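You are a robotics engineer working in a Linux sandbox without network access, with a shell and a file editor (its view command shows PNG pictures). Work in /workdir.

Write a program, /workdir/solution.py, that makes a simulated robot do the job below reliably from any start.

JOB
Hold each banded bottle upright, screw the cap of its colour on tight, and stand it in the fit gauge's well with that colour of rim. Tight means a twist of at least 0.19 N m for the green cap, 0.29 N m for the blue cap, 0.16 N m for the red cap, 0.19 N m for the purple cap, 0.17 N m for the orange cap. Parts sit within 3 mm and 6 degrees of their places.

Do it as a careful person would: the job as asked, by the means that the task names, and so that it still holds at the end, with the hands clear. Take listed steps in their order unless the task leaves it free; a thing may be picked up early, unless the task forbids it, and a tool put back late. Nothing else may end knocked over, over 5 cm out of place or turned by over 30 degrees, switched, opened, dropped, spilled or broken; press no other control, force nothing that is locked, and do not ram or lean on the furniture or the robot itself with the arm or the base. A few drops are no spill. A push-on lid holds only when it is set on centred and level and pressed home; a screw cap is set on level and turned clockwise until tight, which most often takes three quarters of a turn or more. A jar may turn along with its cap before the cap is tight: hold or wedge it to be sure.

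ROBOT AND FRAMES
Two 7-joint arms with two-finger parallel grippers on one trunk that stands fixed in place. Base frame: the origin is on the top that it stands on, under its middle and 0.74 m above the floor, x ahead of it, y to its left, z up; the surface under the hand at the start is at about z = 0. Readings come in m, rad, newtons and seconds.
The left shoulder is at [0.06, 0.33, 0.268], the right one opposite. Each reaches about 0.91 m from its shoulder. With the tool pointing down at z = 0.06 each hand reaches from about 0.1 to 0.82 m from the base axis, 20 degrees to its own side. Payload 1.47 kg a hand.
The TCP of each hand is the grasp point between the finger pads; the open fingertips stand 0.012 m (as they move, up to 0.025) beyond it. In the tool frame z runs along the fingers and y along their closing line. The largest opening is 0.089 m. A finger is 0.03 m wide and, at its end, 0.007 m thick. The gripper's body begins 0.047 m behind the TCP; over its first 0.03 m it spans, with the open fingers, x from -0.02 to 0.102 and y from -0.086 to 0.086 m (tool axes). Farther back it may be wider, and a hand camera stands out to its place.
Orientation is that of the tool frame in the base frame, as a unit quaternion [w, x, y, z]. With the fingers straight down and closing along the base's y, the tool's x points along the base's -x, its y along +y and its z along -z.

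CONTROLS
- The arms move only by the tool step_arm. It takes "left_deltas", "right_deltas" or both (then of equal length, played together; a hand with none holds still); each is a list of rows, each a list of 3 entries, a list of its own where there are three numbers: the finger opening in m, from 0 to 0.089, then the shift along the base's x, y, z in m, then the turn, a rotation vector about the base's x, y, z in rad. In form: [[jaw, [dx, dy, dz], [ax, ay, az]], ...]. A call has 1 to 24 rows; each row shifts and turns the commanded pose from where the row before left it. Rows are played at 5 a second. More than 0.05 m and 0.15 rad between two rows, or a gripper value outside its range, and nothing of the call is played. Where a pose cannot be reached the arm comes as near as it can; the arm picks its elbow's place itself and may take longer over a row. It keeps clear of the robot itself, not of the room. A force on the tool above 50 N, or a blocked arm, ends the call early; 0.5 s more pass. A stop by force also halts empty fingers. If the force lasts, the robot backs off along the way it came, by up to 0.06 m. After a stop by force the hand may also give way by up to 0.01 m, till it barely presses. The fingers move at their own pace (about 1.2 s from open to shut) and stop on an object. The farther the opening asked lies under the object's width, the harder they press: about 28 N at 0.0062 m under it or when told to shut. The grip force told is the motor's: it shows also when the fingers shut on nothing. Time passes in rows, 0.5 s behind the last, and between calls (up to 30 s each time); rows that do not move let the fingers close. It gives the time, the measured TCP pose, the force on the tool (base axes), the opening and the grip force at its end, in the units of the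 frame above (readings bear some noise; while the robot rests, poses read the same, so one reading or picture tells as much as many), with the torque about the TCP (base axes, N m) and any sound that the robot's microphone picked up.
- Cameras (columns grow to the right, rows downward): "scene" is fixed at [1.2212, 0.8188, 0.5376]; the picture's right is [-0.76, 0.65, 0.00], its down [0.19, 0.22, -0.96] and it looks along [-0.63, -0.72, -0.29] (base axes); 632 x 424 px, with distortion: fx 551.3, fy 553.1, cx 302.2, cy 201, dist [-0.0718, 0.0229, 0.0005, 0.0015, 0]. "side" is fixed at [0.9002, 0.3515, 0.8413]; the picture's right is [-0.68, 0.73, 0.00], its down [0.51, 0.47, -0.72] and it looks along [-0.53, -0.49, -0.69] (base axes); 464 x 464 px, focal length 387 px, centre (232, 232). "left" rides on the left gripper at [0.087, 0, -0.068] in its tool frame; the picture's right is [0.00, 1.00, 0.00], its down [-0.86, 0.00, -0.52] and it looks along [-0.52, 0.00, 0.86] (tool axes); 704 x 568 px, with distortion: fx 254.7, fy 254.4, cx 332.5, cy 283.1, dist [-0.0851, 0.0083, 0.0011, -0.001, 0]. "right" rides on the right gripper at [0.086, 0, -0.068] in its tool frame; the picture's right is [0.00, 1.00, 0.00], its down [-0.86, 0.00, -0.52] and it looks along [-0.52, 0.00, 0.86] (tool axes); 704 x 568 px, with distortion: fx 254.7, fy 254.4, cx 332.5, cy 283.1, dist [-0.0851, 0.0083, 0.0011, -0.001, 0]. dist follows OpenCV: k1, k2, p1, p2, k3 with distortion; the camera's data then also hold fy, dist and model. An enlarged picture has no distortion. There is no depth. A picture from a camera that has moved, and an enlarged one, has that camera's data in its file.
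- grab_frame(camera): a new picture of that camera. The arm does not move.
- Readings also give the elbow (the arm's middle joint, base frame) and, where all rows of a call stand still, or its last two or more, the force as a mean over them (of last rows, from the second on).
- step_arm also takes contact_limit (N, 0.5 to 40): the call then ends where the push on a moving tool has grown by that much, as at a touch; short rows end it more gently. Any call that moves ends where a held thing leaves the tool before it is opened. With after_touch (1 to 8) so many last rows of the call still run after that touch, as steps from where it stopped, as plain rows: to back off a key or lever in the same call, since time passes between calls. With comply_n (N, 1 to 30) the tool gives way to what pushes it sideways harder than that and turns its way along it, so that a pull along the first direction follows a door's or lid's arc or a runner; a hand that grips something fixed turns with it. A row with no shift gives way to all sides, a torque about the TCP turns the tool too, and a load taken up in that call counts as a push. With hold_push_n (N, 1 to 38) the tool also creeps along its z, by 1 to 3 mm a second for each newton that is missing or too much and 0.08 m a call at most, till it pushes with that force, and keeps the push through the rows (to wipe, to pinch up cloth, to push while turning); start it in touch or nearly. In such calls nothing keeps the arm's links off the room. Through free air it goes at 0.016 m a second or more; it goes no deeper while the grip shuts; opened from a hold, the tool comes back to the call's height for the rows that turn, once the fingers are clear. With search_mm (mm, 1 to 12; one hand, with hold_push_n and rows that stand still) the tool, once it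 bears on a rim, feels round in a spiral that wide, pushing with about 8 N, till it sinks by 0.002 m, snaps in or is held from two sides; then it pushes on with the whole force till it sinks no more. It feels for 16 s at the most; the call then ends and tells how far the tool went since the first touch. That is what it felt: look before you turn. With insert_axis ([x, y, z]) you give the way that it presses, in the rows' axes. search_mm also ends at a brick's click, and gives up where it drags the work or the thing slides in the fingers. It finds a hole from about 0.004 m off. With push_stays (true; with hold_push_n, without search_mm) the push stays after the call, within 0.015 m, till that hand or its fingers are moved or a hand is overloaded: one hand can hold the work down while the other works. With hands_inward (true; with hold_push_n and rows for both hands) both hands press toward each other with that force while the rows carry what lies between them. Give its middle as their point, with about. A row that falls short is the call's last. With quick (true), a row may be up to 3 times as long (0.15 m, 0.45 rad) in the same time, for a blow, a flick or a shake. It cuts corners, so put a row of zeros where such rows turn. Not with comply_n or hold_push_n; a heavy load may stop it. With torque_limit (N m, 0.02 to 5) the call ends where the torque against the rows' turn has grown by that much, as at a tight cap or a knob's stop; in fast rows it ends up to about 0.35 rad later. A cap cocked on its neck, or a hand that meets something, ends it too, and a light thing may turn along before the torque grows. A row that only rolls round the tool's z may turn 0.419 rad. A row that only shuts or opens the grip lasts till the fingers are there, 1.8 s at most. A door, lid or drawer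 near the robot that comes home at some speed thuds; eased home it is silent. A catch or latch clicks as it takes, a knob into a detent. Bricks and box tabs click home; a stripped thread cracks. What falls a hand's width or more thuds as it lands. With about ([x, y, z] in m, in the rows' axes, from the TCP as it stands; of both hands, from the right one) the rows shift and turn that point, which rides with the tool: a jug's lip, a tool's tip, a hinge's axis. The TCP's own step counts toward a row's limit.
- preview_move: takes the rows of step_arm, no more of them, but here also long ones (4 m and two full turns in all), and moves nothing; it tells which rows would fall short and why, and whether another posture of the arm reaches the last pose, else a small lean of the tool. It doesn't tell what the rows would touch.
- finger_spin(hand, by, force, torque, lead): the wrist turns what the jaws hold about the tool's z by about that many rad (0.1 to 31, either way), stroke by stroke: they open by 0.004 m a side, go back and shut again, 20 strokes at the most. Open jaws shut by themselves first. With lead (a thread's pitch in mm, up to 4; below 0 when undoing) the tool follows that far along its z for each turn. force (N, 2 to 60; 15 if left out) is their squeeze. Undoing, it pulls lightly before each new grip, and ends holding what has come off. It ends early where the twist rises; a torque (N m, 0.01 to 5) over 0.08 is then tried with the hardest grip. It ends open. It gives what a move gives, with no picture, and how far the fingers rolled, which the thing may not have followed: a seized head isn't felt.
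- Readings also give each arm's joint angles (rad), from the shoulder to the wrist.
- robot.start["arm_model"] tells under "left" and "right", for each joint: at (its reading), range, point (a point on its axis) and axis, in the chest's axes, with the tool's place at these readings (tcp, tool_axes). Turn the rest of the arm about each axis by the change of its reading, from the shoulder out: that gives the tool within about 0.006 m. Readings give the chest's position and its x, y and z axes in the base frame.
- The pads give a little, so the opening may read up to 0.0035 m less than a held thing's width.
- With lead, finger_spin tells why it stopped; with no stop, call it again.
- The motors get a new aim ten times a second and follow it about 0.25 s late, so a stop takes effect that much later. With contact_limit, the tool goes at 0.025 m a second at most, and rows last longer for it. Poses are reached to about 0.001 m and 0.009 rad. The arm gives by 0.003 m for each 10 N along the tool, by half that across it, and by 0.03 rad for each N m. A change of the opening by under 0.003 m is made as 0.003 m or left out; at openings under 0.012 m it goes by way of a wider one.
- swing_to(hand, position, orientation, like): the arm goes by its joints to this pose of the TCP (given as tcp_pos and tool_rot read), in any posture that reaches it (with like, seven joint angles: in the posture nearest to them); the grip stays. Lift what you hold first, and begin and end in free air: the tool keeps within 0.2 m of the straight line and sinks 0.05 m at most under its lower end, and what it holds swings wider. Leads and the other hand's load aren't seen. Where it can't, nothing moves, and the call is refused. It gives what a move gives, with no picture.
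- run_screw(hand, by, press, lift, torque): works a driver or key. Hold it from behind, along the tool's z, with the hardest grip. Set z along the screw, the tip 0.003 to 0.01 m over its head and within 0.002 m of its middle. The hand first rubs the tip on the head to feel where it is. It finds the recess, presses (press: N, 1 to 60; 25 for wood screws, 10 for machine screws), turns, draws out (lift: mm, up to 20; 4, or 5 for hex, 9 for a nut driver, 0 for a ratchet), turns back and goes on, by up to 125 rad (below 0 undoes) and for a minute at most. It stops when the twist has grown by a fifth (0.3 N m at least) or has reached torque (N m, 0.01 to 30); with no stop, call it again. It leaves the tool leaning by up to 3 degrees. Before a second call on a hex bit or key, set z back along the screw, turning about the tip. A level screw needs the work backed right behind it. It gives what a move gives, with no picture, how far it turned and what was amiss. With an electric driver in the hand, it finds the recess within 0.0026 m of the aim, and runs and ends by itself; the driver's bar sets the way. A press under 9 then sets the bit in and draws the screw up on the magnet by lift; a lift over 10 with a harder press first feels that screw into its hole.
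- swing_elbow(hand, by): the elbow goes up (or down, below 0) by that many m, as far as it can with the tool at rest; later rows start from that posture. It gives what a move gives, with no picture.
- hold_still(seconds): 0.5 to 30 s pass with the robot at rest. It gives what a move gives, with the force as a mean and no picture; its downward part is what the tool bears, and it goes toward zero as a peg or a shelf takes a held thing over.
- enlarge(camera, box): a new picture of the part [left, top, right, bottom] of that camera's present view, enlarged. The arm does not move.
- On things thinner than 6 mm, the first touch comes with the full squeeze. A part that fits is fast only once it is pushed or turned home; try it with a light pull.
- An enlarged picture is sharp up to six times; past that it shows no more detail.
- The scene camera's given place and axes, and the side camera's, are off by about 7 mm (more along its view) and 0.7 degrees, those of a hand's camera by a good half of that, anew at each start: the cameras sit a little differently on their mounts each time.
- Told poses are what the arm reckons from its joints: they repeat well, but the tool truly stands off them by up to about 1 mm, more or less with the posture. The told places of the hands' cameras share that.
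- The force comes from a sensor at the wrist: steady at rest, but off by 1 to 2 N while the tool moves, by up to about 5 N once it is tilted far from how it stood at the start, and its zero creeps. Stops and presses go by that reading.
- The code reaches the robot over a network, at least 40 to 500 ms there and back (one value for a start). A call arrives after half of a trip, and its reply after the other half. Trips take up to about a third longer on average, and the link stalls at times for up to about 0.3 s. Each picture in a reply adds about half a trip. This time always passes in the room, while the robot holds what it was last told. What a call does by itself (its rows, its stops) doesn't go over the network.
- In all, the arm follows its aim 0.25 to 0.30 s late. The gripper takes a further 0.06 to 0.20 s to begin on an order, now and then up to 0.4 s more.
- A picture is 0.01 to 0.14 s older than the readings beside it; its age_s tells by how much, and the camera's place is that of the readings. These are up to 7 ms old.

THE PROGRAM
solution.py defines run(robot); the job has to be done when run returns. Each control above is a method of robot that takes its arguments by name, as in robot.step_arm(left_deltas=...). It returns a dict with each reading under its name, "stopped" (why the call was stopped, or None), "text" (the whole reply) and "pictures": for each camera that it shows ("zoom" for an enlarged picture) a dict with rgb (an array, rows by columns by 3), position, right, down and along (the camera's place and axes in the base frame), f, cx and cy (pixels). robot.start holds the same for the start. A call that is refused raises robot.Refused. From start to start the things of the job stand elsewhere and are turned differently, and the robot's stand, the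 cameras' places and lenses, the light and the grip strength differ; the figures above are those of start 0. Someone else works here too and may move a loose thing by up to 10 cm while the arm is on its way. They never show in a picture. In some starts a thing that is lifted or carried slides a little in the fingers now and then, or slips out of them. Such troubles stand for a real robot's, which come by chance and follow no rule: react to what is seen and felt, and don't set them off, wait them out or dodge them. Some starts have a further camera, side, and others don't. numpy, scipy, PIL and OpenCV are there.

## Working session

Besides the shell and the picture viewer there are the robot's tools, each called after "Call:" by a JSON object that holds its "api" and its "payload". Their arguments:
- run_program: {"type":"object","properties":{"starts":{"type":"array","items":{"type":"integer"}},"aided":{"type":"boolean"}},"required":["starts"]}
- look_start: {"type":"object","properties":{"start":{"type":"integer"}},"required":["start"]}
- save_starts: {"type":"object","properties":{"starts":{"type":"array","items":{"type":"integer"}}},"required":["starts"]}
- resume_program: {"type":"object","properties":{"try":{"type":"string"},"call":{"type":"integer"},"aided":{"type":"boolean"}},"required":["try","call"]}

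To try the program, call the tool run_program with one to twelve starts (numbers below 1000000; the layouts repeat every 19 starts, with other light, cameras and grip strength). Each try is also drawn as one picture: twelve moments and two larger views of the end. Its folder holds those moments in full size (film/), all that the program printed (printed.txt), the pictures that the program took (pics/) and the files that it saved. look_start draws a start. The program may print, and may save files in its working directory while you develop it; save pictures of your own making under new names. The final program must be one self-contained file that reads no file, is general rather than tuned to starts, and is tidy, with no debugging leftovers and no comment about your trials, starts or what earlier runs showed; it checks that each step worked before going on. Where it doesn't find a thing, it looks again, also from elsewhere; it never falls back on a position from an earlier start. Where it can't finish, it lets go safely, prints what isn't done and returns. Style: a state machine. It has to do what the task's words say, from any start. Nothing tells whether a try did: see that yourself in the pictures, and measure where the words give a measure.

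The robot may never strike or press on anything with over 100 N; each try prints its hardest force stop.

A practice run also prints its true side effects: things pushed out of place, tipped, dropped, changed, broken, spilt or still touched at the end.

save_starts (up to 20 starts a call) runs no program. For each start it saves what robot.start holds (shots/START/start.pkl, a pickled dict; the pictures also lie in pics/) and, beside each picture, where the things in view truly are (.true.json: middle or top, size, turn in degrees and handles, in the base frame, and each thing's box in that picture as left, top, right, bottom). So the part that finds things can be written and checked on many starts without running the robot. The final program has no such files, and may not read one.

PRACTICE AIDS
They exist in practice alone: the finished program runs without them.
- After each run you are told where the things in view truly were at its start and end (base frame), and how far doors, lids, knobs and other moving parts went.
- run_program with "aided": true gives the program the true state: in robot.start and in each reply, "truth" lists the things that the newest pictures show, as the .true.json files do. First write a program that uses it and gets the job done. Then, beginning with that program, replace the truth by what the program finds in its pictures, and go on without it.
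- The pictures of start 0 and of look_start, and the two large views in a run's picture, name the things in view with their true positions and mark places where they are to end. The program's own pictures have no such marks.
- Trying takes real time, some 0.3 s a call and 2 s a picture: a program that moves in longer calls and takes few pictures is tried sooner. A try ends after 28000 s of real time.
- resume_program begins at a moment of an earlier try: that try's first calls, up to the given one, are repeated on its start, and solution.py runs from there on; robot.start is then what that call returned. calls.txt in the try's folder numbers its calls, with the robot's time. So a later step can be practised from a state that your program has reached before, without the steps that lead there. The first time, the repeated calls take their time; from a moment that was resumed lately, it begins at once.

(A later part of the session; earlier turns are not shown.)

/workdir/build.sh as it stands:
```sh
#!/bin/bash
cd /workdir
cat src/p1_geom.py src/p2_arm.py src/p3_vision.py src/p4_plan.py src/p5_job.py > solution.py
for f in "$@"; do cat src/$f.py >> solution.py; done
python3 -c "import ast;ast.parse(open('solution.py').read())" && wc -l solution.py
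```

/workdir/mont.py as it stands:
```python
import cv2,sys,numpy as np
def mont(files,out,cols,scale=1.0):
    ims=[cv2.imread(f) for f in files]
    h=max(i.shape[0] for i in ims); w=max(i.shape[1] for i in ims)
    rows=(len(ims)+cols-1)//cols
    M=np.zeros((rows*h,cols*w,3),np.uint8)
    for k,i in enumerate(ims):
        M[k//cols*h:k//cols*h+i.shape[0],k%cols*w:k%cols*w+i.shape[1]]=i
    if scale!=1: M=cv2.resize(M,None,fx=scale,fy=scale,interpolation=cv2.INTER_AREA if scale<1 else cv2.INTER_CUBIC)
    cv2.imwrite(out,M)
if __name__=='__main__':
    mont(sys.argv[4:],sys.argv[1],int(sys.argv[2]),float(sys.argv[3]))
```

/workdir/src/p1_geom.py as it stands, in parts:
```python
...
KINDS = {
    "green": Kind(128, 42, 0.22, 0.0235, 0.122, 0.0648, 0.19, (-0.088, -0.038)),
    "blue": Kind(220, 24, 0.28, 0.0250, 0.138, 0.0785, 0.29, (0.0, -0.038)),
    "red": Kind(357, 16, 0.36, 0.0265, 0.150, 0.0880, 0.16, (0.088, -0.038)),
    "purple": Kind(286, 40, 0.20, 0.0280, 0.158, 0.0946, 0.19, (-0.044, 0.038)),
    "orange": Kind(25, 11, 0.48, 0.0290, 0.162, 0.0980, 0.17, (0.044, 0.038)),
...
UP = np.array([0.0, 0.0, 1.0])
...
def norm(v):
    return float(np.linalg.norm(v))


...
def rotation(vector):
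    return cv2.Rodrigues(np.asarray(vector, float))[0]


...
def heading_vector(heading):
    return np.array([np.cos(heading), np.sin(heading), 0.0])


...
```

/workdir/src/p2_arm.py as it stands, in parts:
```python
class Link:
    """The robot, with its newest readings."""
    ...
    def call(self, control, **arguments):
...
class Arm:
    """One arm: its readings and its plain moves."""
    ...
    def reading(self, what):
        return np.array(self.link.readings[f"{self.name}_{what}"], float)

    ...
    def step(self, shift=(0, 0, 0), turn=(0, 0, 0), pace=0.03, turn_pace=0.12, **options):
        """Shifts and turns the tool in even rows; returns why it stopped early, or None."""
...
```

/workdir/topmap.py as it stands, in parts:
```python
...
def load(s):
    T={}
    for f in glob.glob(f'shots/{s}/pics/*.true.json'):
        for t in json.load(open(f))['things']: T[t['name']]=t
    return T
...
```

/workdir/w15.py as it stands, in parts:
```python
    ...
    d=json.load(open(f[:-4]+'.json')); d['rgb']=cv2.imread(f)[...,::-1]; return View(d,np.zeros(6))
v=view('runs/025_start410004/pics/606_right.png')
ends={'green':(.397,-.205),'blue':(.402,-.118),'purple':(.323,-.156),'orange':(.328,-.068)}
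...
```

View /workdir/v/m3.png

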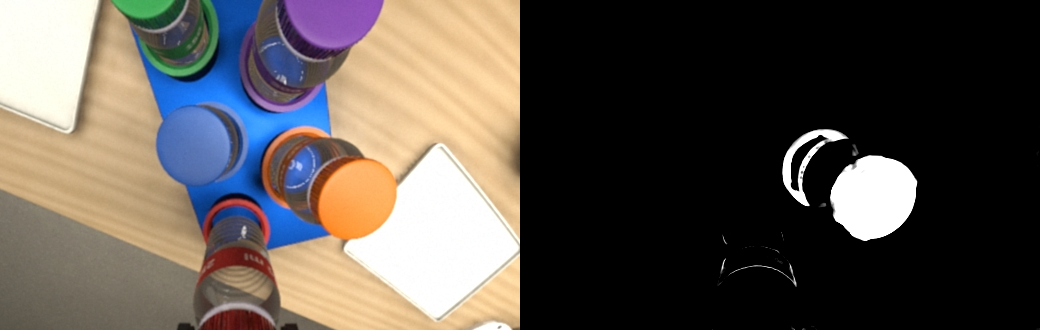

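Call:
{"api": "run_program", "payload": {"starts": [410013,410014,410015,410016,410017,410018,410019,500,123456,654320,888886,999993]}}

```text
start 410013: the program ran to its end; ended at 992 s after 530 calls; force stops 0; side effects: none; picture: runs/026_start410013/film.png
truly, at the start (base frame, m): fit gauge middle [0.475, -0.357, 0.027], turned -23.0 degrees; green banded bottle middle [0.726, -0.419, 0.065], turned 135.0 degrees; blue banded bottle middle [0.81, -0.593, 0.073], turned -133.0 degrees; red banded bottle middle [0.803, -0.48, 0.079], turned -58.0 degrees; purple banded bottle middle [0.691, -0.511, 0.083], turned 135.0 degrees; orange banded bottle middle [0.65, -0.599, 0.081], turned -76.0 degrees; green cap middle [0.263, -0.08, 0.013], turned 21.0 degrees; blue cap middle [0.305, 0.012, 0.013], turned 21.0 degrees; red cap middle [0.355, -0.119, 0.013], turned 21.0 degrees; purple cap middle [0.33, -0.053, 0.013], turned 21.0 degrees; orange cap middle [0.237, -0.014, 0.013], turned 21.0 degrees; cap tray middle [0.296, -0.067, 0.006], turned 111.0 degrees
truly, at the end (base frame, m): fit gauge middle [0.475, -0.357, 0.027], turned -23.0 degrees; green banded bottle middle [0.379, -0.357, 0.075], turned 123.0 degrees; blue banded bottle middle [0.459, -0.392, 0.083], turned -25.0 degrees; red banded bottle middle [0.539, -0.427, 0.089], turned 80.0 degrees; purple banded bottle middle [0.449, -0.306, 0.093], turned 85.0 degrees; orange banded bottle middle [0.53, -0.341, 0.095], turned 144.0 degrees; green cap middle [0.379, -0.357, 0.13], turned 83.0 degrees; blue cap middle [0.459, -0.392, 0.146], turned 65.0 degrees; red cap middle [0.539, -0.427, 0.158], turned 152.0 degrees; purple cap middle [0.449, -0.306, 0.166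], turned 54.0 degrees; orange cap middle [0.53, -0.341, 0.17], turned -148.0 degrees; cap tray middle [0.296, -0.067, 0.006], turned 111.0 degrees; bottle tray middle [0.753, -0.513, 0.006], turned 135.0 degrees
green: tightened to 0.28 N m and standing in its well
blue: tightened to 0.44 N m and standing in its well
red: tightened to 0.26 N m and standing in its well
purple: tightened to 0.29 N m and standing in its well
orange: tightened to 0.26 N m and standing in its well

start 410014: the program ran to its end; ended at 1017 s after 531 calls; force stops 0; side effects: none; picture: runs/026_start410014/film.png
truly, at the start (base frame, m): fit gauge middle [0.507, -0.315, 0.027], turned -145.0 degrees; green banded bottle middle [0.729, -0.415, 0.065], turned 140.0 degrees; blue banded bottle middle [0.687, -0.645, 0.069], turned 124.0 degrees; red banded bottle middle [0.874, -0.526, 0.079], turned 22.0 degrees; purple banded bottle middle [0.702, -0.508, 0.083], turned 140.0 degrees; orange banded bottle middle [0.626, -0.585, 0.081], turned 40.0 degrees; green cap middle [0.291, -0.087, 0.013], turned 45.0 degrees; blue cap middle [0.292, 0.013, 0.013], turned 45.0 degrees; red cap middle [0.391, -0.086, 0.013], turned 45.0 degrees; purple cap middle [0.342, -0.036, 0.013], turned 45.0 degrees; orange cap middle [0.241, -0.038, 0.013], turned 45.0 degrees; cap tray middle [0.316, -0.062, 0.006], turned 135.0 degrees
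truly, at the end (base frame, m): fit gauge middle [0.507, -0.315, 0.027], turned -145.0 degrees; green banded bottle middle [0.558, -0.233, 0.075], turned 4.0 degrees; blue banded bottle middle [0.487, -0.285, 0.083], turned 79.0 degrees; red banded bottle middle [0.415, -0.334, 0.089], turned 44.0 degrees; purple banded bottle middle [0.565, -0.32, 0.093], turned -61.0 degrees; orange banded bottle middle [0.495, -0.371, 0.095], turned 130.0 degrees; green cap middle [0.558, -0.233, 0.13], turned -9.0 degrees; blue cap middle [0.487, -0.285, 0.146], turned 49.0 degrees; red cap middle [0.415, -0.334, 0.158], turned 45.0 degrees; purple cap middle [0.565, -0.32, 0.166], turned 167.0 degrees; orange cap middle [0.495, -0.371, 0.17], turned 178.0 degrees; cap tray middle [0.316, -0.062, 0.006], turned 135.0 degrees; bottle tray middle [0.764, -0.505, 0.006], turned 140.0 degrees
green: tightened to 0.29 N m and standing in its well
blue: tightened to 0.42 N m and standing in its well
red: tightened to 0.25 N m and standing in its well
purple: tightened to 0.29 N m and standing in its well
orange: tightened to 0.28 N m and standing in its well

start 410015: the program ran to its end; ended at 1046 s after 536 calls; force stops 0; side effects: none; picture: runs/026_start410015/film.png
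truly, at the start (base frame, m): fit gauge middle [0.295, -0.122, 0.027], turned 49.0 degrees; green banded bottle middle [0.485, -0.196, 0.065], turned 137.0 degrees; blue banded bottle middle [0.57, -0.387, 0.073], turned 58.0 degrees; red banded bottle middle [0.605, -0.187, 0.075], turned -32.0 degrees; purple banded bottle middle [0.431, -0.379, 0.079], turned -21.0 degrees; orange banded bottle middle [0.534, -0.264, 0.085], turned 43.0 degrees; green cap middle [0.147, 0.088, 0.013], turned 59.0 degrees; blue cap middle [0.124, 0.186, 0.013], turned 59.0 degrees; red cap middle [0.244, 0.115, 0.013], turned 59.0 degrees; purple cap middle [0.184, 0.15, 0.013], turned 59.0 degrees; orange cap middle [0.087, 0.124, 0.013], turned 59.0 degrees; bottle tray middle [0.516, -0.288, 0.006], turned 137.0 degrees
truly, at the end (base frame, m): fit gauge middle [0.295, -0.122, 0.027], turned 49.0 degrees; green banded bottle middle [0.266, -0.215, 0.075], turned 15.0 degrees; blue banded bottle middle [0.322, -0.145, 0.083], turned -166.0 degrees; red banded bottle middle [0.382, -0.081, 0.089], turned 133.0 degrees; purple banded bottle middle [0.236, -0.13, 0.093], turned -18.0 degrees; orange banded bottle middle [0.294, -0.064, 0.095], turned -62.0 degrees; green cap middle [0.266, -0.215, 0.13], turned -146.0 degrees; blue cap middle [0.322, -0.145, 0.146], turned -169.0 degrees; red cap middle [0.382, -0.081, 0.158], turned 164.0 degrees; purple cap middle [0.236, -0.13, 0.166], turned 18.0 degrees; orange cap middle [0.294, -0.064, 0.17], turned -56.0 degrees; cap tray middle [0.166, 0.119, 0.006], turned 149.0 degrees; bottle tray middle [0.516, -0.288, 0.006], turned 137.0 degrees
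green: tightened to 0.30 N m and standing in its well
blue: tightened to 0.41 N m and standing in its well
red: tightened to 0.26 N m and standing in its well
purple: tightened to 0.29 N m and standing in its well
orange: tightened to 0.28 N m and standing in its well

start 410016: the program ran to its end; ended at 1129 s after 597 calls; force stops 0; side effects: none; picture: runs/026_start410016/film.png
truly, at the start (base frame, m): fit gauge middle [0.325, -0.158, 0.027], turned 34.0 degrees; green banded bottle middle [0.585, -0.278, 0.065], turned 135.0 degrees; blue banded bottle middle [0.684, -0.446, 0.073], turned -67.0 degrees; red banded bottle middle [0.645, -0.321, 0.079], turned -74.0 degrees; purple banded bottle middle [0.524, -0.356, 0.083], turned -61.0 degrees; orange banded bottle middle [0.536, -0.503, 0.081], turned 67.0 degrees; green cap middle [0.167, 0.037, 0.013], turned 56.0 degrees; blue cap middle [0.148, 0.136, 0.013], turned 56.0 degrees; red cap middle [0.265, 0.058, 0.013], turned 56.0 degrees; purple cap middle [0.207, 0.097, 0.013], turned 56.0 degrees; orange cap middle [0.109, 0.076, 0.013], turned 56.0 degrees; bottle tray middle [0.612, -0.371, 0.006], turned 135.0 degrees; cap tray middle [0.187, 0.067, 0.006], turned 146.0 degrees
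truly, at the end (base frame, m): fit gauge middle [0.258, -0.196, 0.027], turned 35.0 degrees; green banded bottle middle [0.208, -0.278, 0.075], turned -59.0 degrees; blue banded bottle middle [0.279, -0.226, 0.083], turned 61.0 degrees; red banded bottle middle [0.352, -0.177, 0.089], turned 94.0 degrees; purple banded bottle middle [0.2, -0.191, 0.093], turned -83.0 degrees; orange banded bottle middle [0.272, -0.141, 0.095], turned -35.0 degrees; green cap middle [0.208, -0.278, 0.13], turned 176.0 degrees; blue cap middle [0.279, -0.226, 0.146], turned 163.0 degrees; red cap middle [0.352, -0.177, 0.158], turned -114.0 degrees; purple cap middle [0.2, -0.191, 0.166], turned -6.0 degrees; orange cap middle [0.272, -0.141, 0.17], turned -1.0 degrees; cap tray middle [0.187, 0.067, 0.006], turned 146.0 degrees
STOW (purple): the gauge is not where it was
STOW (purple): there is no room for the hand at [ 0.2  -0.19  0.18]
STOW (purple): there is no room for the hand at [ 0.2  -0.19  0.18]
STOW (green): the gauge is not where it was
green: tightened to 0.28 N m and standing in its well
blue: tightened to 0.46 N m and standing in its well
red: tightened to 0.27 N m and standing in its well
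purple: tightened to 0.28 N m and standing in its well
orange: tightened to 0.26 N m and standing in its well

start 410017: the program ran to its end; ended at 967 s after 526 calls; force stops 0; side effects: none; picture: runs/026_start410017/film.png
truly, at the start (base frame, m): fit gauge middle [0.414, -0.177, 0.027], turned -131.0 degrees; green banded bottle middle [0.585, -0.278, 0.065], turned 135.0 degrees; blue banded bottle middle [0.674, -0.431, 0.073], turned -127.0 degrees; red banded bottle middle [0.601, -0.369, 0.079], turned -128.0 degrees; purple banded bottle middle [0.519, -0.455, 0.079], turned -38.0 degrees; orange banded bottle middle [0.767, -0.352, 0.081], turned -104.0 degrees; green cap middle [0.156, 0.047, 0.013], turned 41.0 degrees; blue cap middle [0.165, 0.147, 0.013], turned 41.0 degrees; red cap middle [0.256, 0.041, 0.013], turned 41.0 degrees; purple cap middle [0.211, 0.094, 0.013], turned 41.0 degrees; orange cap middle [0.11, 0.1, 0.013], turned 41.0 degrees; cap tray middle [0.183, 0.071, 0.006], turned 131.0 degrees; bottle tray middle [0.612, -0.371, 0.006], turned 135.0 degrees
truly, at the end (base frame, m): fit gauge middle [0.414, -0.177, 0.027], turned -131.0 degrees; green banded bottle middle [0.443, -0.085, 0.075], turned -27.0 degrees; blue banded bottle middle [0.385, -0.153, 0.083], turned -128.0 degrees; red banded bottle middle [0.328, -0.22, 0.089], turned -112.0 degrees; purple banded bottle middle [0.474, -0.169, 0.093], turned 143.0 degrees; orange banded bottle middle [0.414, -0.237, 0.095], turned -22.0 degrees; green cap middle [0.443, -0.085, 0.13], turned -136.0 degrees; blue cap middle [0.385, -0.153, 0.146], turned 32.0 degrees; red cap middle [0.328, -0.22, 0.158], turned 57.0 degrees; purple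 cap middle [0.474, -0.169, 0.166], turned -176.0 degrees; orange cap middle [0.414, -0.237, 0.17], turned 109.0 degrees; cap tray middle [0.183, 0.071, 0.006], turned 131.0 degrees; bottle tray middle [0.612, -0.371, 0.006], turned 135.0 degrees
green: tightened to 0.30 N m and standing in its well
blue: tightened to 0.42 N m and standing in its well
red: tightened to 0.28 N m and standing in its well
purple: tightened to 0.29 N m and standing in its well
orange: tightened to 0.26 N m and standing in its well

start 410018: the program ran to its end; ended at 1067 s after 561 calls; force stops 0; side effects: none; picture: runs/026_start410018/film.png
truly, at the start (base frame, m): fit gauge middle [0.321, -0.22, 0.027], turned 122.0 degrees; green banded bottle middle [0.585, -0.278, 0.065], turned 135.0 degrees; blue banded bottle middle [0.781, -0.362, 0.069], turned -121.0 degrees; red banded bottle middle [0.549, -0.502, 0.075], turned -40.0 degrees; purple banded bottle middle [0.573, -0.378, 0.083], turned -65.0 degrees; orange banded bottle middle [0.658, -0.345, 0.085], turned 133.0 degrees; green cap middle [0.147, 0.052, 0.013], turned 58.0 degrees; blue cap middle [0.125, 0.15, 0.013], turned 58.0 degrees; red cap middle [0.244, 0.077, 0.013], turned 58.0 degrees; purple cap middle [0.185, 0.113, 0.013], turned 58.0 degrees; orange cap middle [0.087, 0.089, 0.013], turned 58.0 degrees; bottle tray middle [0.612, -0.371, 0.006], turned 135.0 degrees; cap tray middle [0.166, 0.083, 0.006], turned 148.0 degrees
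truly, at the end (base frame, m): fit gauge middle [0.321, -0.22, 0.027], turned 122.0 degrees; green banded bottle middle [0.4, -0.274, 0.075], turned -95.0 degrees; blue banded bottle middle [0.354, -0.198, 0.083], turned 109.0 degrees; red banded bottle middle [0.305, -0.125, 0.089], turned -110.0 degrees; purple banded bottle middle [0.312, -0.276, 0.093], turned 17.0 degrees; orange banded bottle middle [0.267, -0.201, 0.095], turned 120.0 degrees; green cap middle [0.4, -0.274, 0.13], turned 112.0 degrees; blue cap middle [0.354, -0.198, 0.146], turned -78.0 degrees; red cap middle [0.305, -0.125, 0.158], turned -13.0 degrees; purple cap middle [0.312, -0.276, 0.166], turned 100.0 degrees; orange cap middle [0.267, -0.201, 0.17], turned 56.0 degrees; cap tray middle [0.166, 0.083, 0.006], turned 148.0 degrees; bottle tray middle [0.612, -0.371, 0.006], turned 135.0 degrees
TAKE_CAP (blue): the jaws did not find the cap (gap 0.0000)
green: tightened to 0.28 N m and standing in its well
blue: tightened to 0.45 N m and standing in its well
red: tightened to 0.24 N m and standing in its well
purple: tightened to 0.29 N m and standing in its well
orange: tightened to 0.28 N m and standing in its well

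start 410019: the program ran to its end; ended at 1030 s after 566 calls; force stops 0; side effects: none; picture: runs/026_start410019/film.png
truly, at the start (base frame, m): fit gauge middle [0.333, -0.12, 0.027], turned 61.0 degrees; green banded bottle middle [0.514, -0.207, 0.065], turned 135.0 degrees; blue banded bottle middle [0.447, -0.407, 0.069], turned -34.0 degrees; red banded bottle middle [0.625, -0.317, 0.079], turned -87.0 degrees; purple banded bottle middle [0.484, -0.327, 0.083], turned 111.0 degrees; orange banded bottle middle [0.573, -0.414, 0.085], turned -125.0 degrees; green cap middle [0.111, 0.078, 0.013], turned 47.0 degrees; blue cap middle [0.109, 0.178, 0.013], turned 47.0 degrees; red cap middle [0.211, 0.083, 0.013], turned 47.0 degrees; purple cap middle [0.16, 0.131, 0.013], turned 47.0 degrees; orange cap middle [0.06, 0.125, 0.013], turned 47.0 degrees; bottle tray middle [0.541, -0.301, 0.006], turned 135.0 degrees; cap tray middle [0.136, 0.104, 0.006], turned 137.0 degrees
truly, at the end (base frame, m): fit gauge middle [0.333, -0.12, 0.027], turned 61.0 degrees; green banded bottle middle [0.324, -0.214, 0.075], turned -160.0 degrees; blue banded bottle middle [0.365, -0.138, 0.083], turned 75.0 degrees; red banded bottle middle [0.409, -0.062, 0.089], turned 89.0 degrees; purple banded bottle middle [0.277, -0.139, 0.093], turned 129.0 degrees; orange banded bottle middle [0.321, -0.063, 0.095], turned 162.0 degrees; green cap middle [0.324, -0.214, 0.13], turned 96.0 degrees; blue cap middle [0.365, -0.138, 0.146], turned 84.0 degrees; red cap middle [0.409, -0.062, 0.158], turned -123.0 degrees; purple cap middle [0.277, -0.139, 0.166], turned 91.0 degrees; orange cap middle [0.321, -0.063, 0.17], turned -57.0 degrees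; cap tray middle [0.136, 0.104, 0.006], turned 137.0 degrees; bottle tray middle [0.541, -0.301, 0.006], turned 135.0 degrees
green: tightened to 0.32 N m and standing in its well
blue: tightened to 0.46 N m and standing in its well
red: tightened to 0.28 N m and standing in its well
purple: tightened to 0.29 N m and standing in its well
orange: tightened to 0.27 N m and standing in its well

start 500: the program ran to its end; ended at 1232 s after 533 calls; force stops 0; side effects: none; picture: runs/026_start500/film.png
truly, at the start (base frame, m): fit gauge middle [0.369, -0.105, 0.027], turned 39.0 degrees; green banded bottle middle [0.585, -0.278, 0.065], turned 135.0 degrees; blue banded bottle middle [0.687, -0.402, 0.073], turned 36.0 degrees; red banded bottle middle [0.726, -0.313, 0.075], turned 45.0 degrees; purple banded bottle middle [0.575, -0.404, 0.083], turned -149.0 degrees; orange banded bottle middle [0.478, -0.437, 0.081], turned 26.0 degrees; green cap middle [0.167, 0.064, 0.013], turned 38.0 degrees; blue cap middle [0.182, 0.163, 0.013], turned 38.0 degrees; red cap middle [0.267, 0.052, 0.013], turned 38.0 degrees; purple cap middle [0.224, 0.108, 0.013], turned 38.0 degrees; orange cap middle [0.125, 0.119, 0.013], turned 38.0 degrees; bottle tray middle [0.612, -0.371, 0.006], turned 135.0 degrees; cap tray middle [0.196, 0.086, 0.006], turned 128.0 degrees
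truly, at the end (base frame, m): fit gauge middle [0.369, -0.105, 0.027], turned 39.0 degrees; green banded bottle middle [0.324, -0.189, 0.075], turned 175.0 degrees; blue banded bottle middle [0.392, -0.134, 0.083], turned 110.0 degrees; red banded bottle middle [0.461, -0.079, 0.089], turned -148.0 degrees; purple banded bottle middle [0.309, -0.104, 0.093], turned -148.0 degrees; orange banded bottle middle [0.379, -0.048, 0.095], turned -64.0 degrees; green cap middle [0.324, -0.189, 0.13], turned 79.0 degrees; blue cap middle [0.392, -0.134, 0.146], turned 156.0 degrees; red cap middle [0.461, -0.079, 0.158], turned -144.0 degrees; purple cap middle [0.309, -0.104, 0.166], turned 10.0 degrees; orange cap middle [0.379, -0.048, 0.17], turned -78.0 degrees; cap tray middle [0.196, 0.086, 0.006], turned 128.0 degrees
green: tightened to 0.28 N m and standing in its well
blue: tightened to 0.41 N m and standing in its well
red: tightened to 0.24 N m and standing in its well
purple: tightened to 0.30 N m and standing in its well
orange: tightened to 0.26 N m and standing in its well

start 123456: the program ran to its end; ended at 1074 s after 581 calls; force stops 0; side effects: none; picture: runs/026_start123456/film.png
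truly, at the start (base frame, m): fit gauge middle [0.507, -0.315, 0.027], turned -145.0 degrees; green banded bottle middle [0.729, -0.414, 0.065], turned 140.0 degrees; blue banded bottle middle [0.687, -0.645, 0.069], turned 124.0 degrees; red banded bottle middle [0.874, -0.526, 0.079], turned 22.0 degrees; purple banded bottle middle [0.702, -0.508, 0.083], turned 140.0 degrees; orange banded bottle middle [0.626, -0.585, 0.081], turned 40.0 degrees; green cap middle [0.291, -0.087, 0.013], turned 45.0 degrees; blue cap middle [0.292, 0.013, 0.013], turned 45.0 degrees; red cap middle [0.391, -0.085, 0.013], turned 45.0 degrees; purple cap middle [0.342, -0.036, 0.013], turned 45.0 degrees; orange cap middle [0.241, -0.038, 0.013], turned 45.0 degrees; cap tray middle [0.316, -0.062, 0.006], turned 135.0 degrees
truly, at the end (base frame, m): fit gauge middle [0.507, -0.315, 0.027], turned -145.0 degrees; green banded bottle middle [0.556, -0.233, 0.075], turned 8.0 degrees; blue banded bottle middle [0.484, -0.285, 0.083], turned 99.0 degrees; red banded bottle middle [0.413, -0.337, 0.089], turned 45.0 degrees; purple banded bottle middle [0.564, -0.321, 0.093], turned -63.0 degrees; orange banded bottle middle [0.493, -0.371, 0.095], turned 127.0 degrees; green cap middle [0.556, -0.233, 0.13], turned -8.0 degrees; blue cap middle [0.484, -0.285, 0.146], turned -62.0 degrees; red cap middle [0.413, -0.337, 0.158], turned 53.0 degrees; purple cap middle [0.564, -0.321, 0.166], turned 160.0 degrees; orange cap middle [0.493, -0.371, 0.17], turned 123.0 degrees; cap tray middle [0.316, -0.062, 0.006], turned 135.0 degrees; bottle tray middle [0.764, -0.505, 0.006], turned 140.0 degrees
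TAKE_CAP (orange): the hand met something over the cap
green: tightened to 0.32 N m and standing in its well
blue: tightened to 0.47 N m and standing in its well
red: tightened to 0.25 N m and standing in its well
purple: tightened to 0.28 N m and standing in its well
orange: tightened to 0.26 N m and standing in its well

start 654320: the program ran to its end; ended at 1064 s after 537 calls; force stops 0; side effects: none; picture: runs/026_start654320/film.png
truly, at the start (base frame, m): fit gauge middle [0.321, -0.22, 0.027], turned 122.0 degrees; green banded bottle middle [0.585, -0.278, 0.065], turned 135.0 degrees; blue banded bottle middle [0.781, -0.362, 0.069], turned -121.0 degrees; red banded bottle middle [0.549, -0.502, 0.075], turned -40.0 degrees; purple banded bottle middle [0.573, -0.378, 0.083], turned -65.0 degrees; orange banded bottle middle [0.658, -0.345, 0.085], turned 133.0 degrees; green cap middle [0.147, 0.052, 0.013], turned 58.0 degrees; blue cap middle [0.125, 0.15, 0.013], turned 58.0 degrees; red cap middle [0.244, 0.077, 0.013], turned 58.0 degrees; purple cap middle [0.185, 0.113, 0.013], turned 58.0 degrees; orange cap middle [0.087, 0.089, 0.013], turned 58.0 degrees; bottle tray middle [0.612, -0.371, 0.006], turned 135.0 degrees; cap tray middle [0.166, 0.083, 0.006], turned 148.0 degrees
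truly, at the end (base frame, m): fit gauge middle [0.321, -0.22, 0.027], turned 122.0 degrees; green banded bottle middle [0.401, -0.274, 0.075], turned -95.0 degrees; blue banded bottle middle [0.353, -0.202, 0.083], turned 112.0 degrees; red banded bottle middle [0.306, -0.124, 0.089], turned -107.0 degrees; purple banded bottle middle [0.313, -0.276, 0.093], turned -2.0 degrees; orange banded bottle middle [0.265, -0.204, 0.095], turned 119.0 degrees; green cap middle [0.401, -0.274, 0.13], turned 112.0 degrees; blue cap middle [0.353, -0.202, 0.146], turned -89.0 degrees; red cap middle [0.306, -0.124, 0.158], turned -13.0 degrees; purple cap middle [0.313, -0.276, 0.166], turned 84.0 degrees; orange cap middle [0.265, -0.204, 0.17], turned 56.0 degrees; cap tray middle [0.166, 0.083, 0.006], turned 148.0 degrees; bottle tray middle [0.612, -0.371, 0.006], turned 135.0 degrees
green: tightened to 0.29 N m and standing in its well
blue: tightened to 0.46 N m and standing in its well
red: tightened to 0.29 N m and standing in its well
purple: tightened to 0.28 N m and standing in its well
orange: tightened to 0.27 N m and standing in its well

start 888886: the program ran to its end; ended at 1005 s after 549 calls; force stops 0; side effects: none; picture: runs/026_start888886/film.png
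truly, at the start (base frame, m): fit gauge middle [0.272, -0.12, 0.027], turned 57.0 degrees; green banded bottle middle [0.479, -0.172, 0.065], turned 135.0 degrees; blue banded bottle middle [0.379, -0.347, 0.069], turned 100.0 degrees; red banded bottle middle [0.612, -0.196, 0.075], turned -54.0 degrees; purple banded bottle middle [0.43, -0.239, 0.083], turned 65.0 degrees; orange banded bottle middle [0.575, -0.326, 0.085], turned 99.0 degrees; green cap middle [0.113, 0.106, 0.013], turned 50.0 degrees; blue cap middle [0.106, 0.206, 0.013], turned 50.0 degrees; red cap middle [0.213, 0.115, 0.013], turned 50.0 degrees; purple cap middle [0.16, 0.161, 0.013], turned 50.0 degrees; orange cap middle [0.06, 0.151, 0.013], turned 50.0 degrees; bottle tray middle [0.506, -0.265, 0.006], turned 135.0 degrees; cap tray middle [0.136, 0.133, 0.006], turned 140.0 degrees
truly, at the end (base frame, m): fit gauge middle [0.272, -0.12, 0.027], turned 57.0 degrees; green banded bottle middle [0.256, -0.213, 0.075], turned 26.0 degrees; blue banded bottle middle [0.303, -0.14, 0.083], turned -123.0 degrees; red banded bottle middle [0.351, -0.068, 0.089], turned 112.0 degrees; purple banded bottle middle [0.216, -0.135, 0.093], turned 66.0 degrees; orange banded bottle middle [0.263, -0.064, 0.095], turned 7.0 degrees; green cap middle [0.256, -0.213, 0.13], turned -85.0 degrees; blue cap middle [0.303, -0.14, 0.146], turned 93.0 degrees; red cap middle [0.351, -0.068, 0.158], turned -115.0 degrees; purple cap middle [0.216, -0.135, 0.166], turned 39.0 degrees; orange cap middle [0.263, -0.064, 0.17], turned -35.0 degrees; cap tray middle [0.136, 0.133, 0.006], turned 140.0 degrees; bottle tray middle [0.506, -0.265, 0.006], turned 135.0 degrees
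FIND_CAP (blue): the right arm falls short of [0.107 0.206 0.091]
green: tightened to 0.32 N m and standing in its well
blue: tightened to 0.42 N m and standing in its well
red: tightened to 0.27 N m and standing in its well
purple: tightened to 0.31 N m and standing in its well
orange: tightened to 0.28 N m and standing in its well

start 999993: the program ran to its end; ended at 1015 s after 538 calls; force stops 0; side effects: none; picture: runs/026_start999993/film.png
truly, at the start (base frame, m): fit gauge middle [0.425, -0.237, 0.027], turned 15.0 degrees; green banded bottle middle [0.652, -0.334, 0.065], turned 137.0 degrees; blue banded bottle middle [0.776, -0.45, 0.073], turned 137.0 degrees; red banded bottle middle [0.72, -0.376, 0.079], turned -95.0 degrees; purple banded bottle middle [0.539, -0.507, 0.079], turned 22.0 degrees; orange banded bottle middle [0.713, -0.537, 0.085], turned -116.0 degrees; green cap middle [0.209, -0.005, 0.013], turned 38.0 degrees; blue cap middle [0.223, 0.094, 0.013], turned 38.0 degrees; red cap middle [0.309, -0.016, 0.013], turned 38.0 degrees; purple cap middle [0.266, 0.039, 0.013], turned 38.0 degrees; orange cap middle [0.166, 0.05, 0.013], turned 38.0 degrees; cap tray middle [0.238, 0.017, 0.006], turned 128.0 degrees
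truly, at the end (base frame, m): fit gauge middle [0.425, -0.237, 0.027], turned 15.0 degrees; green banded bottle middle [0.353, -0.298, 0.075], turned 164.0 degrees; blue banded bottle middle [0.437, -0.274, 0.083], turned -92.0 degrees; red banded bottle middle [0.52, -0.251, 0.089], turned 57.0 degrees; purple banded bottle middle [0.373, -0.211, 0.093], turned 9.0 degrees; orange banded bottle middle [0.457, -0.189, 0.095], turned 124.0 degrees; green cap middle [0.353, -0.298, 0.13], turned 24.0 degrees; blue cap middle [0.437, -0.274, 0.146], turned 161.0 degrees; red cap middle [0.52, -0.251, 0.158], turned -155.0 degrees; purple cap middle [0.373, -0.211, 0.166], turned -16.0 degrees; orange cap middle [0.457, -0.189, 0.17], turned -90.0 degrees; cap tray middle [0.238, 0.017, 0.006], turned 128.0 degrees
green: tightened to 0.28 N m and standing in its well
blue: tightened to 0.43 N m and standing in its well
red: tightened to 0.26 N m and standing in its well
purple: tightened to 0.29 N m and standing in its well
orange: tightened to 0.28 N m and standing in its well
```

```bash
cd /workdir && cat > w16.py <<'EOF'
import numpy as np,re,glob
exec(open('src/p1_geom.py').read())
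D='''410001 416 -116 -41 327 -86 392 -143 458 -202 409 -59 473 -118
410002 349 -199 120 426 -256 383 -180 337 -104 338 -258 293 -179
410003 380 -167 147 473 -184 401 -136 328 -87 396 -223 321 -175
410004 363 -114 87 397 -205 402 -118 406 -27 323 -156 328 -68
410005 425 -237 15 352 -299 436 -273 521 -252 373 -214 460 -188
410006 518 -214 -120 529 -118 485 -196 442 -272 572 -195 529 -273
410007 369 -105 39 325 -191 393 -134 460 -81 312 -103 378 -47
410008 301 -109 11 223 -162 309 -146 393 -129 253 -79 336 -64
410009 391 -178 73 404 -273 429 -187 453 -105 342 -210 368 -123
410010 272 -120 57 257 -214 305 -139 354 -66 216 -134 265 -63
410011 566 -293 51 541 -386 594 -317 650 -250 507 -303 562 -236
410012 415 -276 -154 476 -204 399 -243 318 -281 472 -289 393 -329
410013 475 -357 -23 379 -357 459 -392 539 -427 449 -306 530 -341
410014 507 -315 -145 558 -233 487 -285 415 -334 565 -320 495 -371
410015 295 -122 49 266 -215 322 -145 382 -81 236 -130 294 -64
410016 258 -196 35 208 -278 279 -226 352 -177 200 -191 272 -141
410017 414 -177 -131 443 -85 385 -153 328 -220 474 -169 414 -237
410018 321 -220 122 400 -274 354 -198 305 -125 312 -276 267 -201
410019 333 -120 61 324 -214 365 -138 409 -62 277 -139 321 -63
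500 369 -105 39 324 -189 392 -134 461 -79 309 -104 379 -48
123456 507 -315 -145 556 -233 484 -285 413 -337 564 -321 493 -371
654320 321 -220 122 401 -274 353 -202 306 -124 313 -276 265 -204
888886 272 -120 57 256 -213 303 -140 351 -68 216 -135 263 -64
999993 425 -237 15 353 -298 437 -274 520 -251 373 -211 457 -189'''
for l in D.split('\n'):
    s,x,y,a,*b=map(int,l.split()); b=np.array(b).reshape(5,2); R=rotation(np.radians(a)*UP)[:2,:2]
    print(s,[round(norm(b[i]-[x,y]-R@k.well*1000),1) for i,k in enumerate(KINDS.values())],end='; ')
print()
T={}
for f in glob.glob('runs/02[56]_*/printed.txt'):
    for c,t in re.findall(r'(\w+): tightened to ([\d.]+)',open(f).read()): T.setdefault(c,[]).append(float(t))
print({c:(len(t),min(t),max(t),KINDS[c].tight) for c,t in T.items()})
EOF
python3 w16.py; for s in 410016 410018 123456 888886; do echo $s; ls runs/026_start$s/pics/*.png | xargs -n1 basename | sed 's/_right.png//;s/_left.png/L/' | tail -n +15 | tr '\n' ' '; echo; done; cmp solution.py runs/026_start500/solution.py && echo same
```

```text
410001 [2.5, 1.9, 0.7, 1.4, 2.1]; 410002 [0.2, 1.1, 0.9, 1.9, 1.4]; 410003 [1.8, 0.9, 1.1, 0.3, 1.4]; 410004 [1.3, 2.3, 1.2, 0.3, 0.6]; 410005 [3.3, 1.4, 1.6, 2.3, 2.5]; 410006 [0.8, 1.0, 1.2, 0.9, 1.9]; 410007 [1.2, 0.5, 2.3, 1.1, 1.5]; 410008 [1.6, 0.8, 1.7, 2.7, 1.2]; 410009 [2.4, 2.7, 0.1, 1.1, 1.9]; 410010 [1.2, 2.0, 2.4, 2.2, 1.1]; 410011 [1.1, 1.5, 1.7, 1.8, 2.4]; 410012 [1.6, 1.3, 1.4, 2.0, 1.0]; 410013 [0.6, 1.2, 2.2, 1.2, 1.8]; 410014 [0.8, 2.1, 1.9, 0.9, 2.3]; 410015 [1.7, 2.6, 0.8, 1.5, 1.2]; 410016 [0.5, 1.4, 0.4, 0.9, 1.4]; 410017 [0.7, 1.0, 1.6, 2.5, 1.9]; 410018 [0.5, 2.0, 1.6, 1.5, 2.4]; 410019 [1.5, 1.3, 0.6, 1.8, 0.1]; 500 [1.1, 1.1, 0.3, 2.1, 0.4]; 123456 [1.3, 1.6, 2.7, 0.8, 0.4]; 654320 [1.2, 2.1, 1.4, 1.7, 1.3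]; 888886 [1.5, 1.1, 1.4, 1.2, 1.9]; 999993 [3.5, 2.2, 0.2, 0.8, 0.7]; 
{'green': (24, 0.28, 0.34, 0.19), 'blue': (24, 0.41, 0.47, 0.29), 'red': (24, 0.24, 0.29, 0.16), 'purple': (24, 0.28, 0.31, 0.19), 'orange': (24, 0.26, 0.29, 0.17)}
410016
071 077L 108 169 172 178L 212 214 224 229 239 245L 270 316 318 328 332 342 348L 371 425 427 430 432 441 446 456 461L 484 532 534 542 548 560 565L 588 641 643 652 
410018
072 078L 109 156 158 167 172 182 187L 212 258 261 269 273 282 288L 314 359 361 371 375 385 391L 416 472 474 483 487 498 503L 526 552 556 560 603 605 614 
123456
073 079L 105 133 137 140 144 195 197 206 210 221 227L 251 308 311 319 323 334 340L 366 415 417 426 431 444 449L 472 519 521 531 537 549 554L 581 625 627 635 
888886
069 075L 136 182 184 194 197 206 212L 236 283 285 294 298 307 312L 336 391 393 403 407 416 422L 445 489 491 500 504 513 519L 545 589 591 601 
same
```

```bash
cd /workdir && ls shots/4 shots/4/pics && python3 - <<'EOF'
import json,glob
t=json.load(open(glob.glob('shots/4/pics/*scene*.true.json')[0]))
t=t if isinstance(t,list) else t.get('things',t)
for x in t:
    if 'gauge' in x['name'] or 'green' in x['name']: print(x)
EOF
grep -h "stand " runs/024_start7474/log.txt | head -1 | cut -c1-1200; ls runs | tr '\n' ' ' | cut -c1-1500
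```

```text
shots/4:
pics
start.pkl

shots/4/pics:
000_left.json
000_left.png
000_left.true.json
000_right.json
000_right.png
000_right.true.json
000_scene.json
000_scene.png
000_scene.true.json
000_side.json
000_side.png
000_side.true.json
{'name': 'fit gauge', 'centre': [0.425, -0.237, 0.027], 'size': [0.27, 0.164, 0.054], 'yaw': 15.0, 'tilt': 0, 'foot_top_z': [0.0, 0.054], 'box': [209, 211, 328, 281]}
{'name': 'green banded bottle', 'centre': [0.652, -0.334, 0.065], 'size': [0.047, 0.047, 0.122], 'yaw': 137.0, 'tilt': 0, 'foot_top_z': [0.004, 0.126], 'box': [161, 208, 183, 258]}
{'name': 'green cap', 'centre': [0.209, -0.005, 0.013], 'size': [0.042, 0.042, 0.018], 'yaw': 38.0, 'tilt': 0, 'foot_top_z': [0.004, 0.022], 'box': [384, 255, 403, 271]}
   stand None None [ 0.0002  0.0003 -0.0067  0.0053 -0.0058 -0.0067] {'green': array([ 0.522, -0.192,  0.002]), 'blue': array([ 0.514, -0.464,  0.002]), 'red': array([ 0.494, -0.28 ,  0.002]), 'purple': array([ 0.39 , -0.344,  0.002]), 'orange': array([ 0.594, -0.38 ,  0.002])} {'green': array([0.106, 0.096, 0.004]), 'blue': array([0.086, 0.196, 0.004]), 'red': array([0.202, 0.12 , 0.004]), 'purple': array([0.142, 0.156, 0.004]), 'orange': array([0.046, 0.132, 0.004])} {'green': array([ 0.2218, -0.1623,  0.014 ]), 'blue': array([ 0.3082, -0.1458,  0.014 ]), 'red': array([ 0.3946, -0.1293,  0.014 ]), 'purple': array([ 0.2507, -0.0794,  0.014 ]), 'orange': array([ 0.3372, -0.0629,  0.014 ])}
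002_start0 003_start1 004_start1 005_start1 006_start14 006_start15 006_start17 006_start18 006_start2 006_start3 006_start6 006_start8 008_start10 009_start10 010_start10 011_start100 011_start1001 011_start19 011_start20 011_start23 011_start26 011_start28 011_start31 011_start32 011_start33 011_start35 011_start36 012_start0 012_start10 013_start39 013_start40 013_start41 013_start42 013_start43 013_start44 013_start45 013_start46 013_start47 013_start49 013_start50 013_start51 014_start47 015_start41 015_start43 015_start47 015_start49 015_start52 015_start53 015_start55 015_start56 016_start0 016_start1 016_start12 016_start13 016_start2 016_start3 016_start4 016_start6 017_start57 017_start58 017_start59 017_start60 017_start61 017_start62 017_start63 017_start64 017_start65 017_start66 018_start67 018_start68 018_start69 018_start70 018_start71 018_start72 018_start73 018_start74 018_start75 018_start77 018_start78 018_start79 019_start10707 019_start11818 019_start12929 019_start2004 019_start2017 019_start3030 019_start4141 019_start5252 019_start6363 019_start7474 019_start8585 019_start9696 024_start200 024_start208 024_start212 024_start218 024_start30001 024_start30004 024_start30014 024_start30019 024_start30026 024_start30045 024_start30046 024_start7474 025_start410001 025_start410002 025_start410003 025_start410004 025_start410005 025_start410006 025_start410007 025_start410008 025_start410009 025_start410010 025_start410011 025_start410012 026_start123456 02
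```

```bash
cd /workdir && cp solution.py old/final_7a2c.py && grep -A14 "== stow green" runs/024_start7474/log.txt | cut -c1-170; grep -A12 "== stow orange" runs/024_start7474/log.txt | cut -c1-170 | tail -6
cat src/p1_geom.py src/p2_arm.py > solution.py; cat >> solution.py <<'EOF'

def run(robot):
    np.set_printoptions(precision=1,suppress=True,linewidth=200)
    link=Link(robot); a=Arm(link,'right'); a.opening=0
    a.step(0.005*UP); link.call('hold_still',seconds=.5); p0=a.position; f0=a.force; t0=a.reading('wrist_torque'); print('p0',p0*1000,'gap',a.gap)
    for deg in (0,180,90,270,45,225,135,315):
        d=heading_vector(np.radians(deg)); out=[]
        for k in range(9):
            a.step(d*0.0006); link.call('hold_still',seconds=.5)
            f=-(a.force-f0)@d; out.append('%.1f:%.1f'%((a.position-p0)@d*1000,f))
            if f>1.0: break
        print(deg,' '.join(out))
        a.step(p0-a.position); a.step(p0-a.position)
EOF
```

```text
== stow green
  458 [851] step_ r [0.3241 0.0819 0.3391] [-0.7  0.1 -0.9] Tz -0.03 gap 0.0415 j7 -1.86   
  459 [854] swing r [ 0.2231 -0.1602  0.3395] [-1.   0.  -0.9] Tz 0.03 gap 0.0415 j7 -0.01   
  460 pic right
  461 [860] step_ r [ 0.2237 -0.1603  0.2156] [-0.8  0.1 -0.8] Tz 0.03 gap 0.0415 j7 -0.01 {'contact_limit': 8}  
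  462 pic right
  463 [861] step_ r [ 0.2237 -0.161   0.2002] [-0.8  0.  -0.8] Tz 0.02 gap 0.0415 j7 -0.01   
  464 [862] step_ r [ 0.2228 -0.1596  0.2002] [-0.8  0.1 -1. ] Tz 0.03 gap 0.0415 j7 -0.01   
  465 [863] step_ r [ 0.2228 -0.1607  0.2013] [-0.9 -0.1 -1. ] Tz 0.02 gap 0.0415 j7 -0.02   
  466 [868] step_ r [ 0.2231 -0.1607  0.1506] [-0.7 -0.3  0.3] Tz 0.02 gap 0.0415 j7 -0.02 {'contact_limit': 5} stopped in row 23 (right hand): the force on the tool chan
  467 [869] step_ r [ 0.2231 -0.1607  0.1505] [-0.5 -0.2 -0.7] Tz 0.02 gap 0.0535 j7 -0.02   
  468 [870] step_ r [ 0.2225 -0.1615  0.2011] [-0.9  0.1 -1.2] Tz 0.02 gap 0.0535 j7 -0.02   
== inspect green
  469 [871] step_ r [ 0.2229 -0.1614  0.2252] [-0.9 -0.4 -0.8] Tz 0.0 gap 0.0535 j7 -0.02   
  470 [874] swing r [ 0.2956 -0.0787  0.3002] [-0.8  0.  -1. ] Tz -0.01 gap 0.0535 j7 -1.05   
  558 [1038] step_ r [ 0.3367 -0.0633  0.2393] [-0.5  0.  -0.3] Tz 0.0 gap 0.0415 j7 2.60   
  559 [1043] step_ r [ 0.3366 -0.0624  0.1888] [-0.6  0.  -0.2] Tz -0.01 gap 0.0415 j7 2.60 {'contact_limit': 5} stopped in row 24 (right hand): the force on the tool cha
  560 [1044] step_ r [ 0.3366 -0.0624  0.1888] [-0.7  0.  -0.7] Tz 0.0 gap 0.0535 j7 2.60   
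  561 [1046] step_ r [ 0.3363 -0.0628  0.2384] [-0.5  0.  -0.8] Tz 0.0 gap 0.0535 j7 2.59   
== inspect orange
  562 [1050] swing r [ 0.2953 -0.0789  0.3   ] [-0.4 -0.1 -0.5] Tz -0.01 gap 0.0535 j7 -1.04   
```

Call:
{"api": "resume_program", "payload": {"try": "024_start7474", "call": 466}}

```text
start 7474: the program ran to its end; ended at 963 s after 96 calls; force stops 0; side effects: test green cap is still touched; picture: runs/027_start7474/film.png
truly, at the start (base frame, m): fit gauge middle [0.301, -0.109, 0.027], turned 11.0 degrees; green banded bottle middle [0.521, -0.192, 0.065], turned 134.0 degrees; blue banded bottle middle [0.516, -0.466, 0.069], turned 43.0 degrees; red banded bottle middle [0.491, -0.279, 0.079], turned 129.0 degrees; purple banded bottle middle [0.39, -0.342, 0.079], turned -18.0 degrees; orange banded bottle middle [0.594, -0.379, 0.085], turned 139.0 degrees; green cap middle [0.105, 0.097, 0.013], turned 57.0 degrees; blue cap middle [0.084, 0.195, 0.013], turned 57.0 degrees; red cap middle [0.202, 0.12, 0.013], turned 57.0 degrees; purple cap middle [0.143, 0.157, 0.013], turned 57.0 degrees; orange cap middle [0.046, 0.134, 0.013], turned 57.0 degrees; bottle tray middle [0.546, -0.286, 0.006], turned 134.0 degrees; cap tray middle [0.124, 0.127, 0.006], turned 147.0 degrees
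truly, at the end (base frame, m): fit gauge middle [0.301, -0.109, 0.027], turned 11.0 degrees; green banded bottle middle [0.221, -0.162, 0.08], turned 44.0 degrees; blue banded bottle middle [0.31, -0.145, 0.083], turned -170.0 degrees; red banded bottle middle [0.396, -0.129, 0.089], turned -80.0 degrees; purple banded bottle middle [0.25, -0.078, 0.093], turned -65.0 degrees; orange banded bottle middle [0.594, -0.379, 0.085], turned 139.0 degrees; green cap middle [0.221, -0.162, 0.136], turned 59.0 degrees; blue cap middle [0.31, -0.145, 0.146], turned 20.0 degrees; red cap middle [0.396, -0.129, 0.158], turned -120.0 degrees; purple cap middle [0.25, -0.078, 0.166], turned -31.0 degrees; orange cap middle [0.046, 0.134, 0.013], turned 57.0 degrees; cap tray middle [0.124, 0.127, 0.006], turned 147.0 degrees; bottle tray middle [0.546, -0.286, 0.006], turned 134.0 degrees
p0 [ 222.9 -160.7  155.6] gap 0.0415
0 0.0:0.1 1.3:0.1 1.9:-0.2 1.9:-0.1 3.0:1.3
180 0.2:-0.1 1.1:0.1 1.1:0.2 2.0:1.5
90 1.1:-0.1 1.1:0.1 1.9:0.5 1.9:0.6 2.8:2.5
270 0.2:-0.0 1.2:0.3 1.7:1.3
45 0.6:-0.1 0.6:-0.0 1.3:0.1 2.0:0.2 2.6:0.1 2.6:0.2 3.4:0.7 3.8:2.3
225 0.7:0.2 0.9:1.0 1.7:1.3
135 0.4:-0.1 0.8:-0.2 1.6:0.1 1.6:0.3 2.3:1.3
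315 0.5:-0.1 2.0:-0.1 2.0:-0.1 2.8:0.4 2.8:0.4 3.7:2.6
```

```bash
cd /workdir && ./build.sh && md5sum solution.py && cmp solution.py old/final_7a2c.py && echo restored; P() { s=$1; shift; for n in "$@"; do echo -n "runs/026_start$s/pics/${n}_right.png "; done; }; python3 mont.py v/m1.png 4 0.45 $(P 410016 071 169 425 427) $(P 410018 526 560) $(P 123456 105 144); L=""; for d in runs/026_*; do L="$L $(ls $d/pics/*_right.png | tail -1)"; done; python3 - $L <<'EOF'
import cv2,sys,numpy as np
ims=[cv2.resize(cv2.imread(f)[40:400,150:550],None,fx=.6,fy=.6,interpolation=cv2.INTER_AREA) for f in sys.argv[1:]]
cv2.imwrite('v/m2.png',np.vstack([np.hstack(ims[:6]),np.hstack(ims[6:])]))
EOF
```

```text
1448 solution.py
7a2c9648587c7a804a78124e30208ae6  solution.py
restored
```

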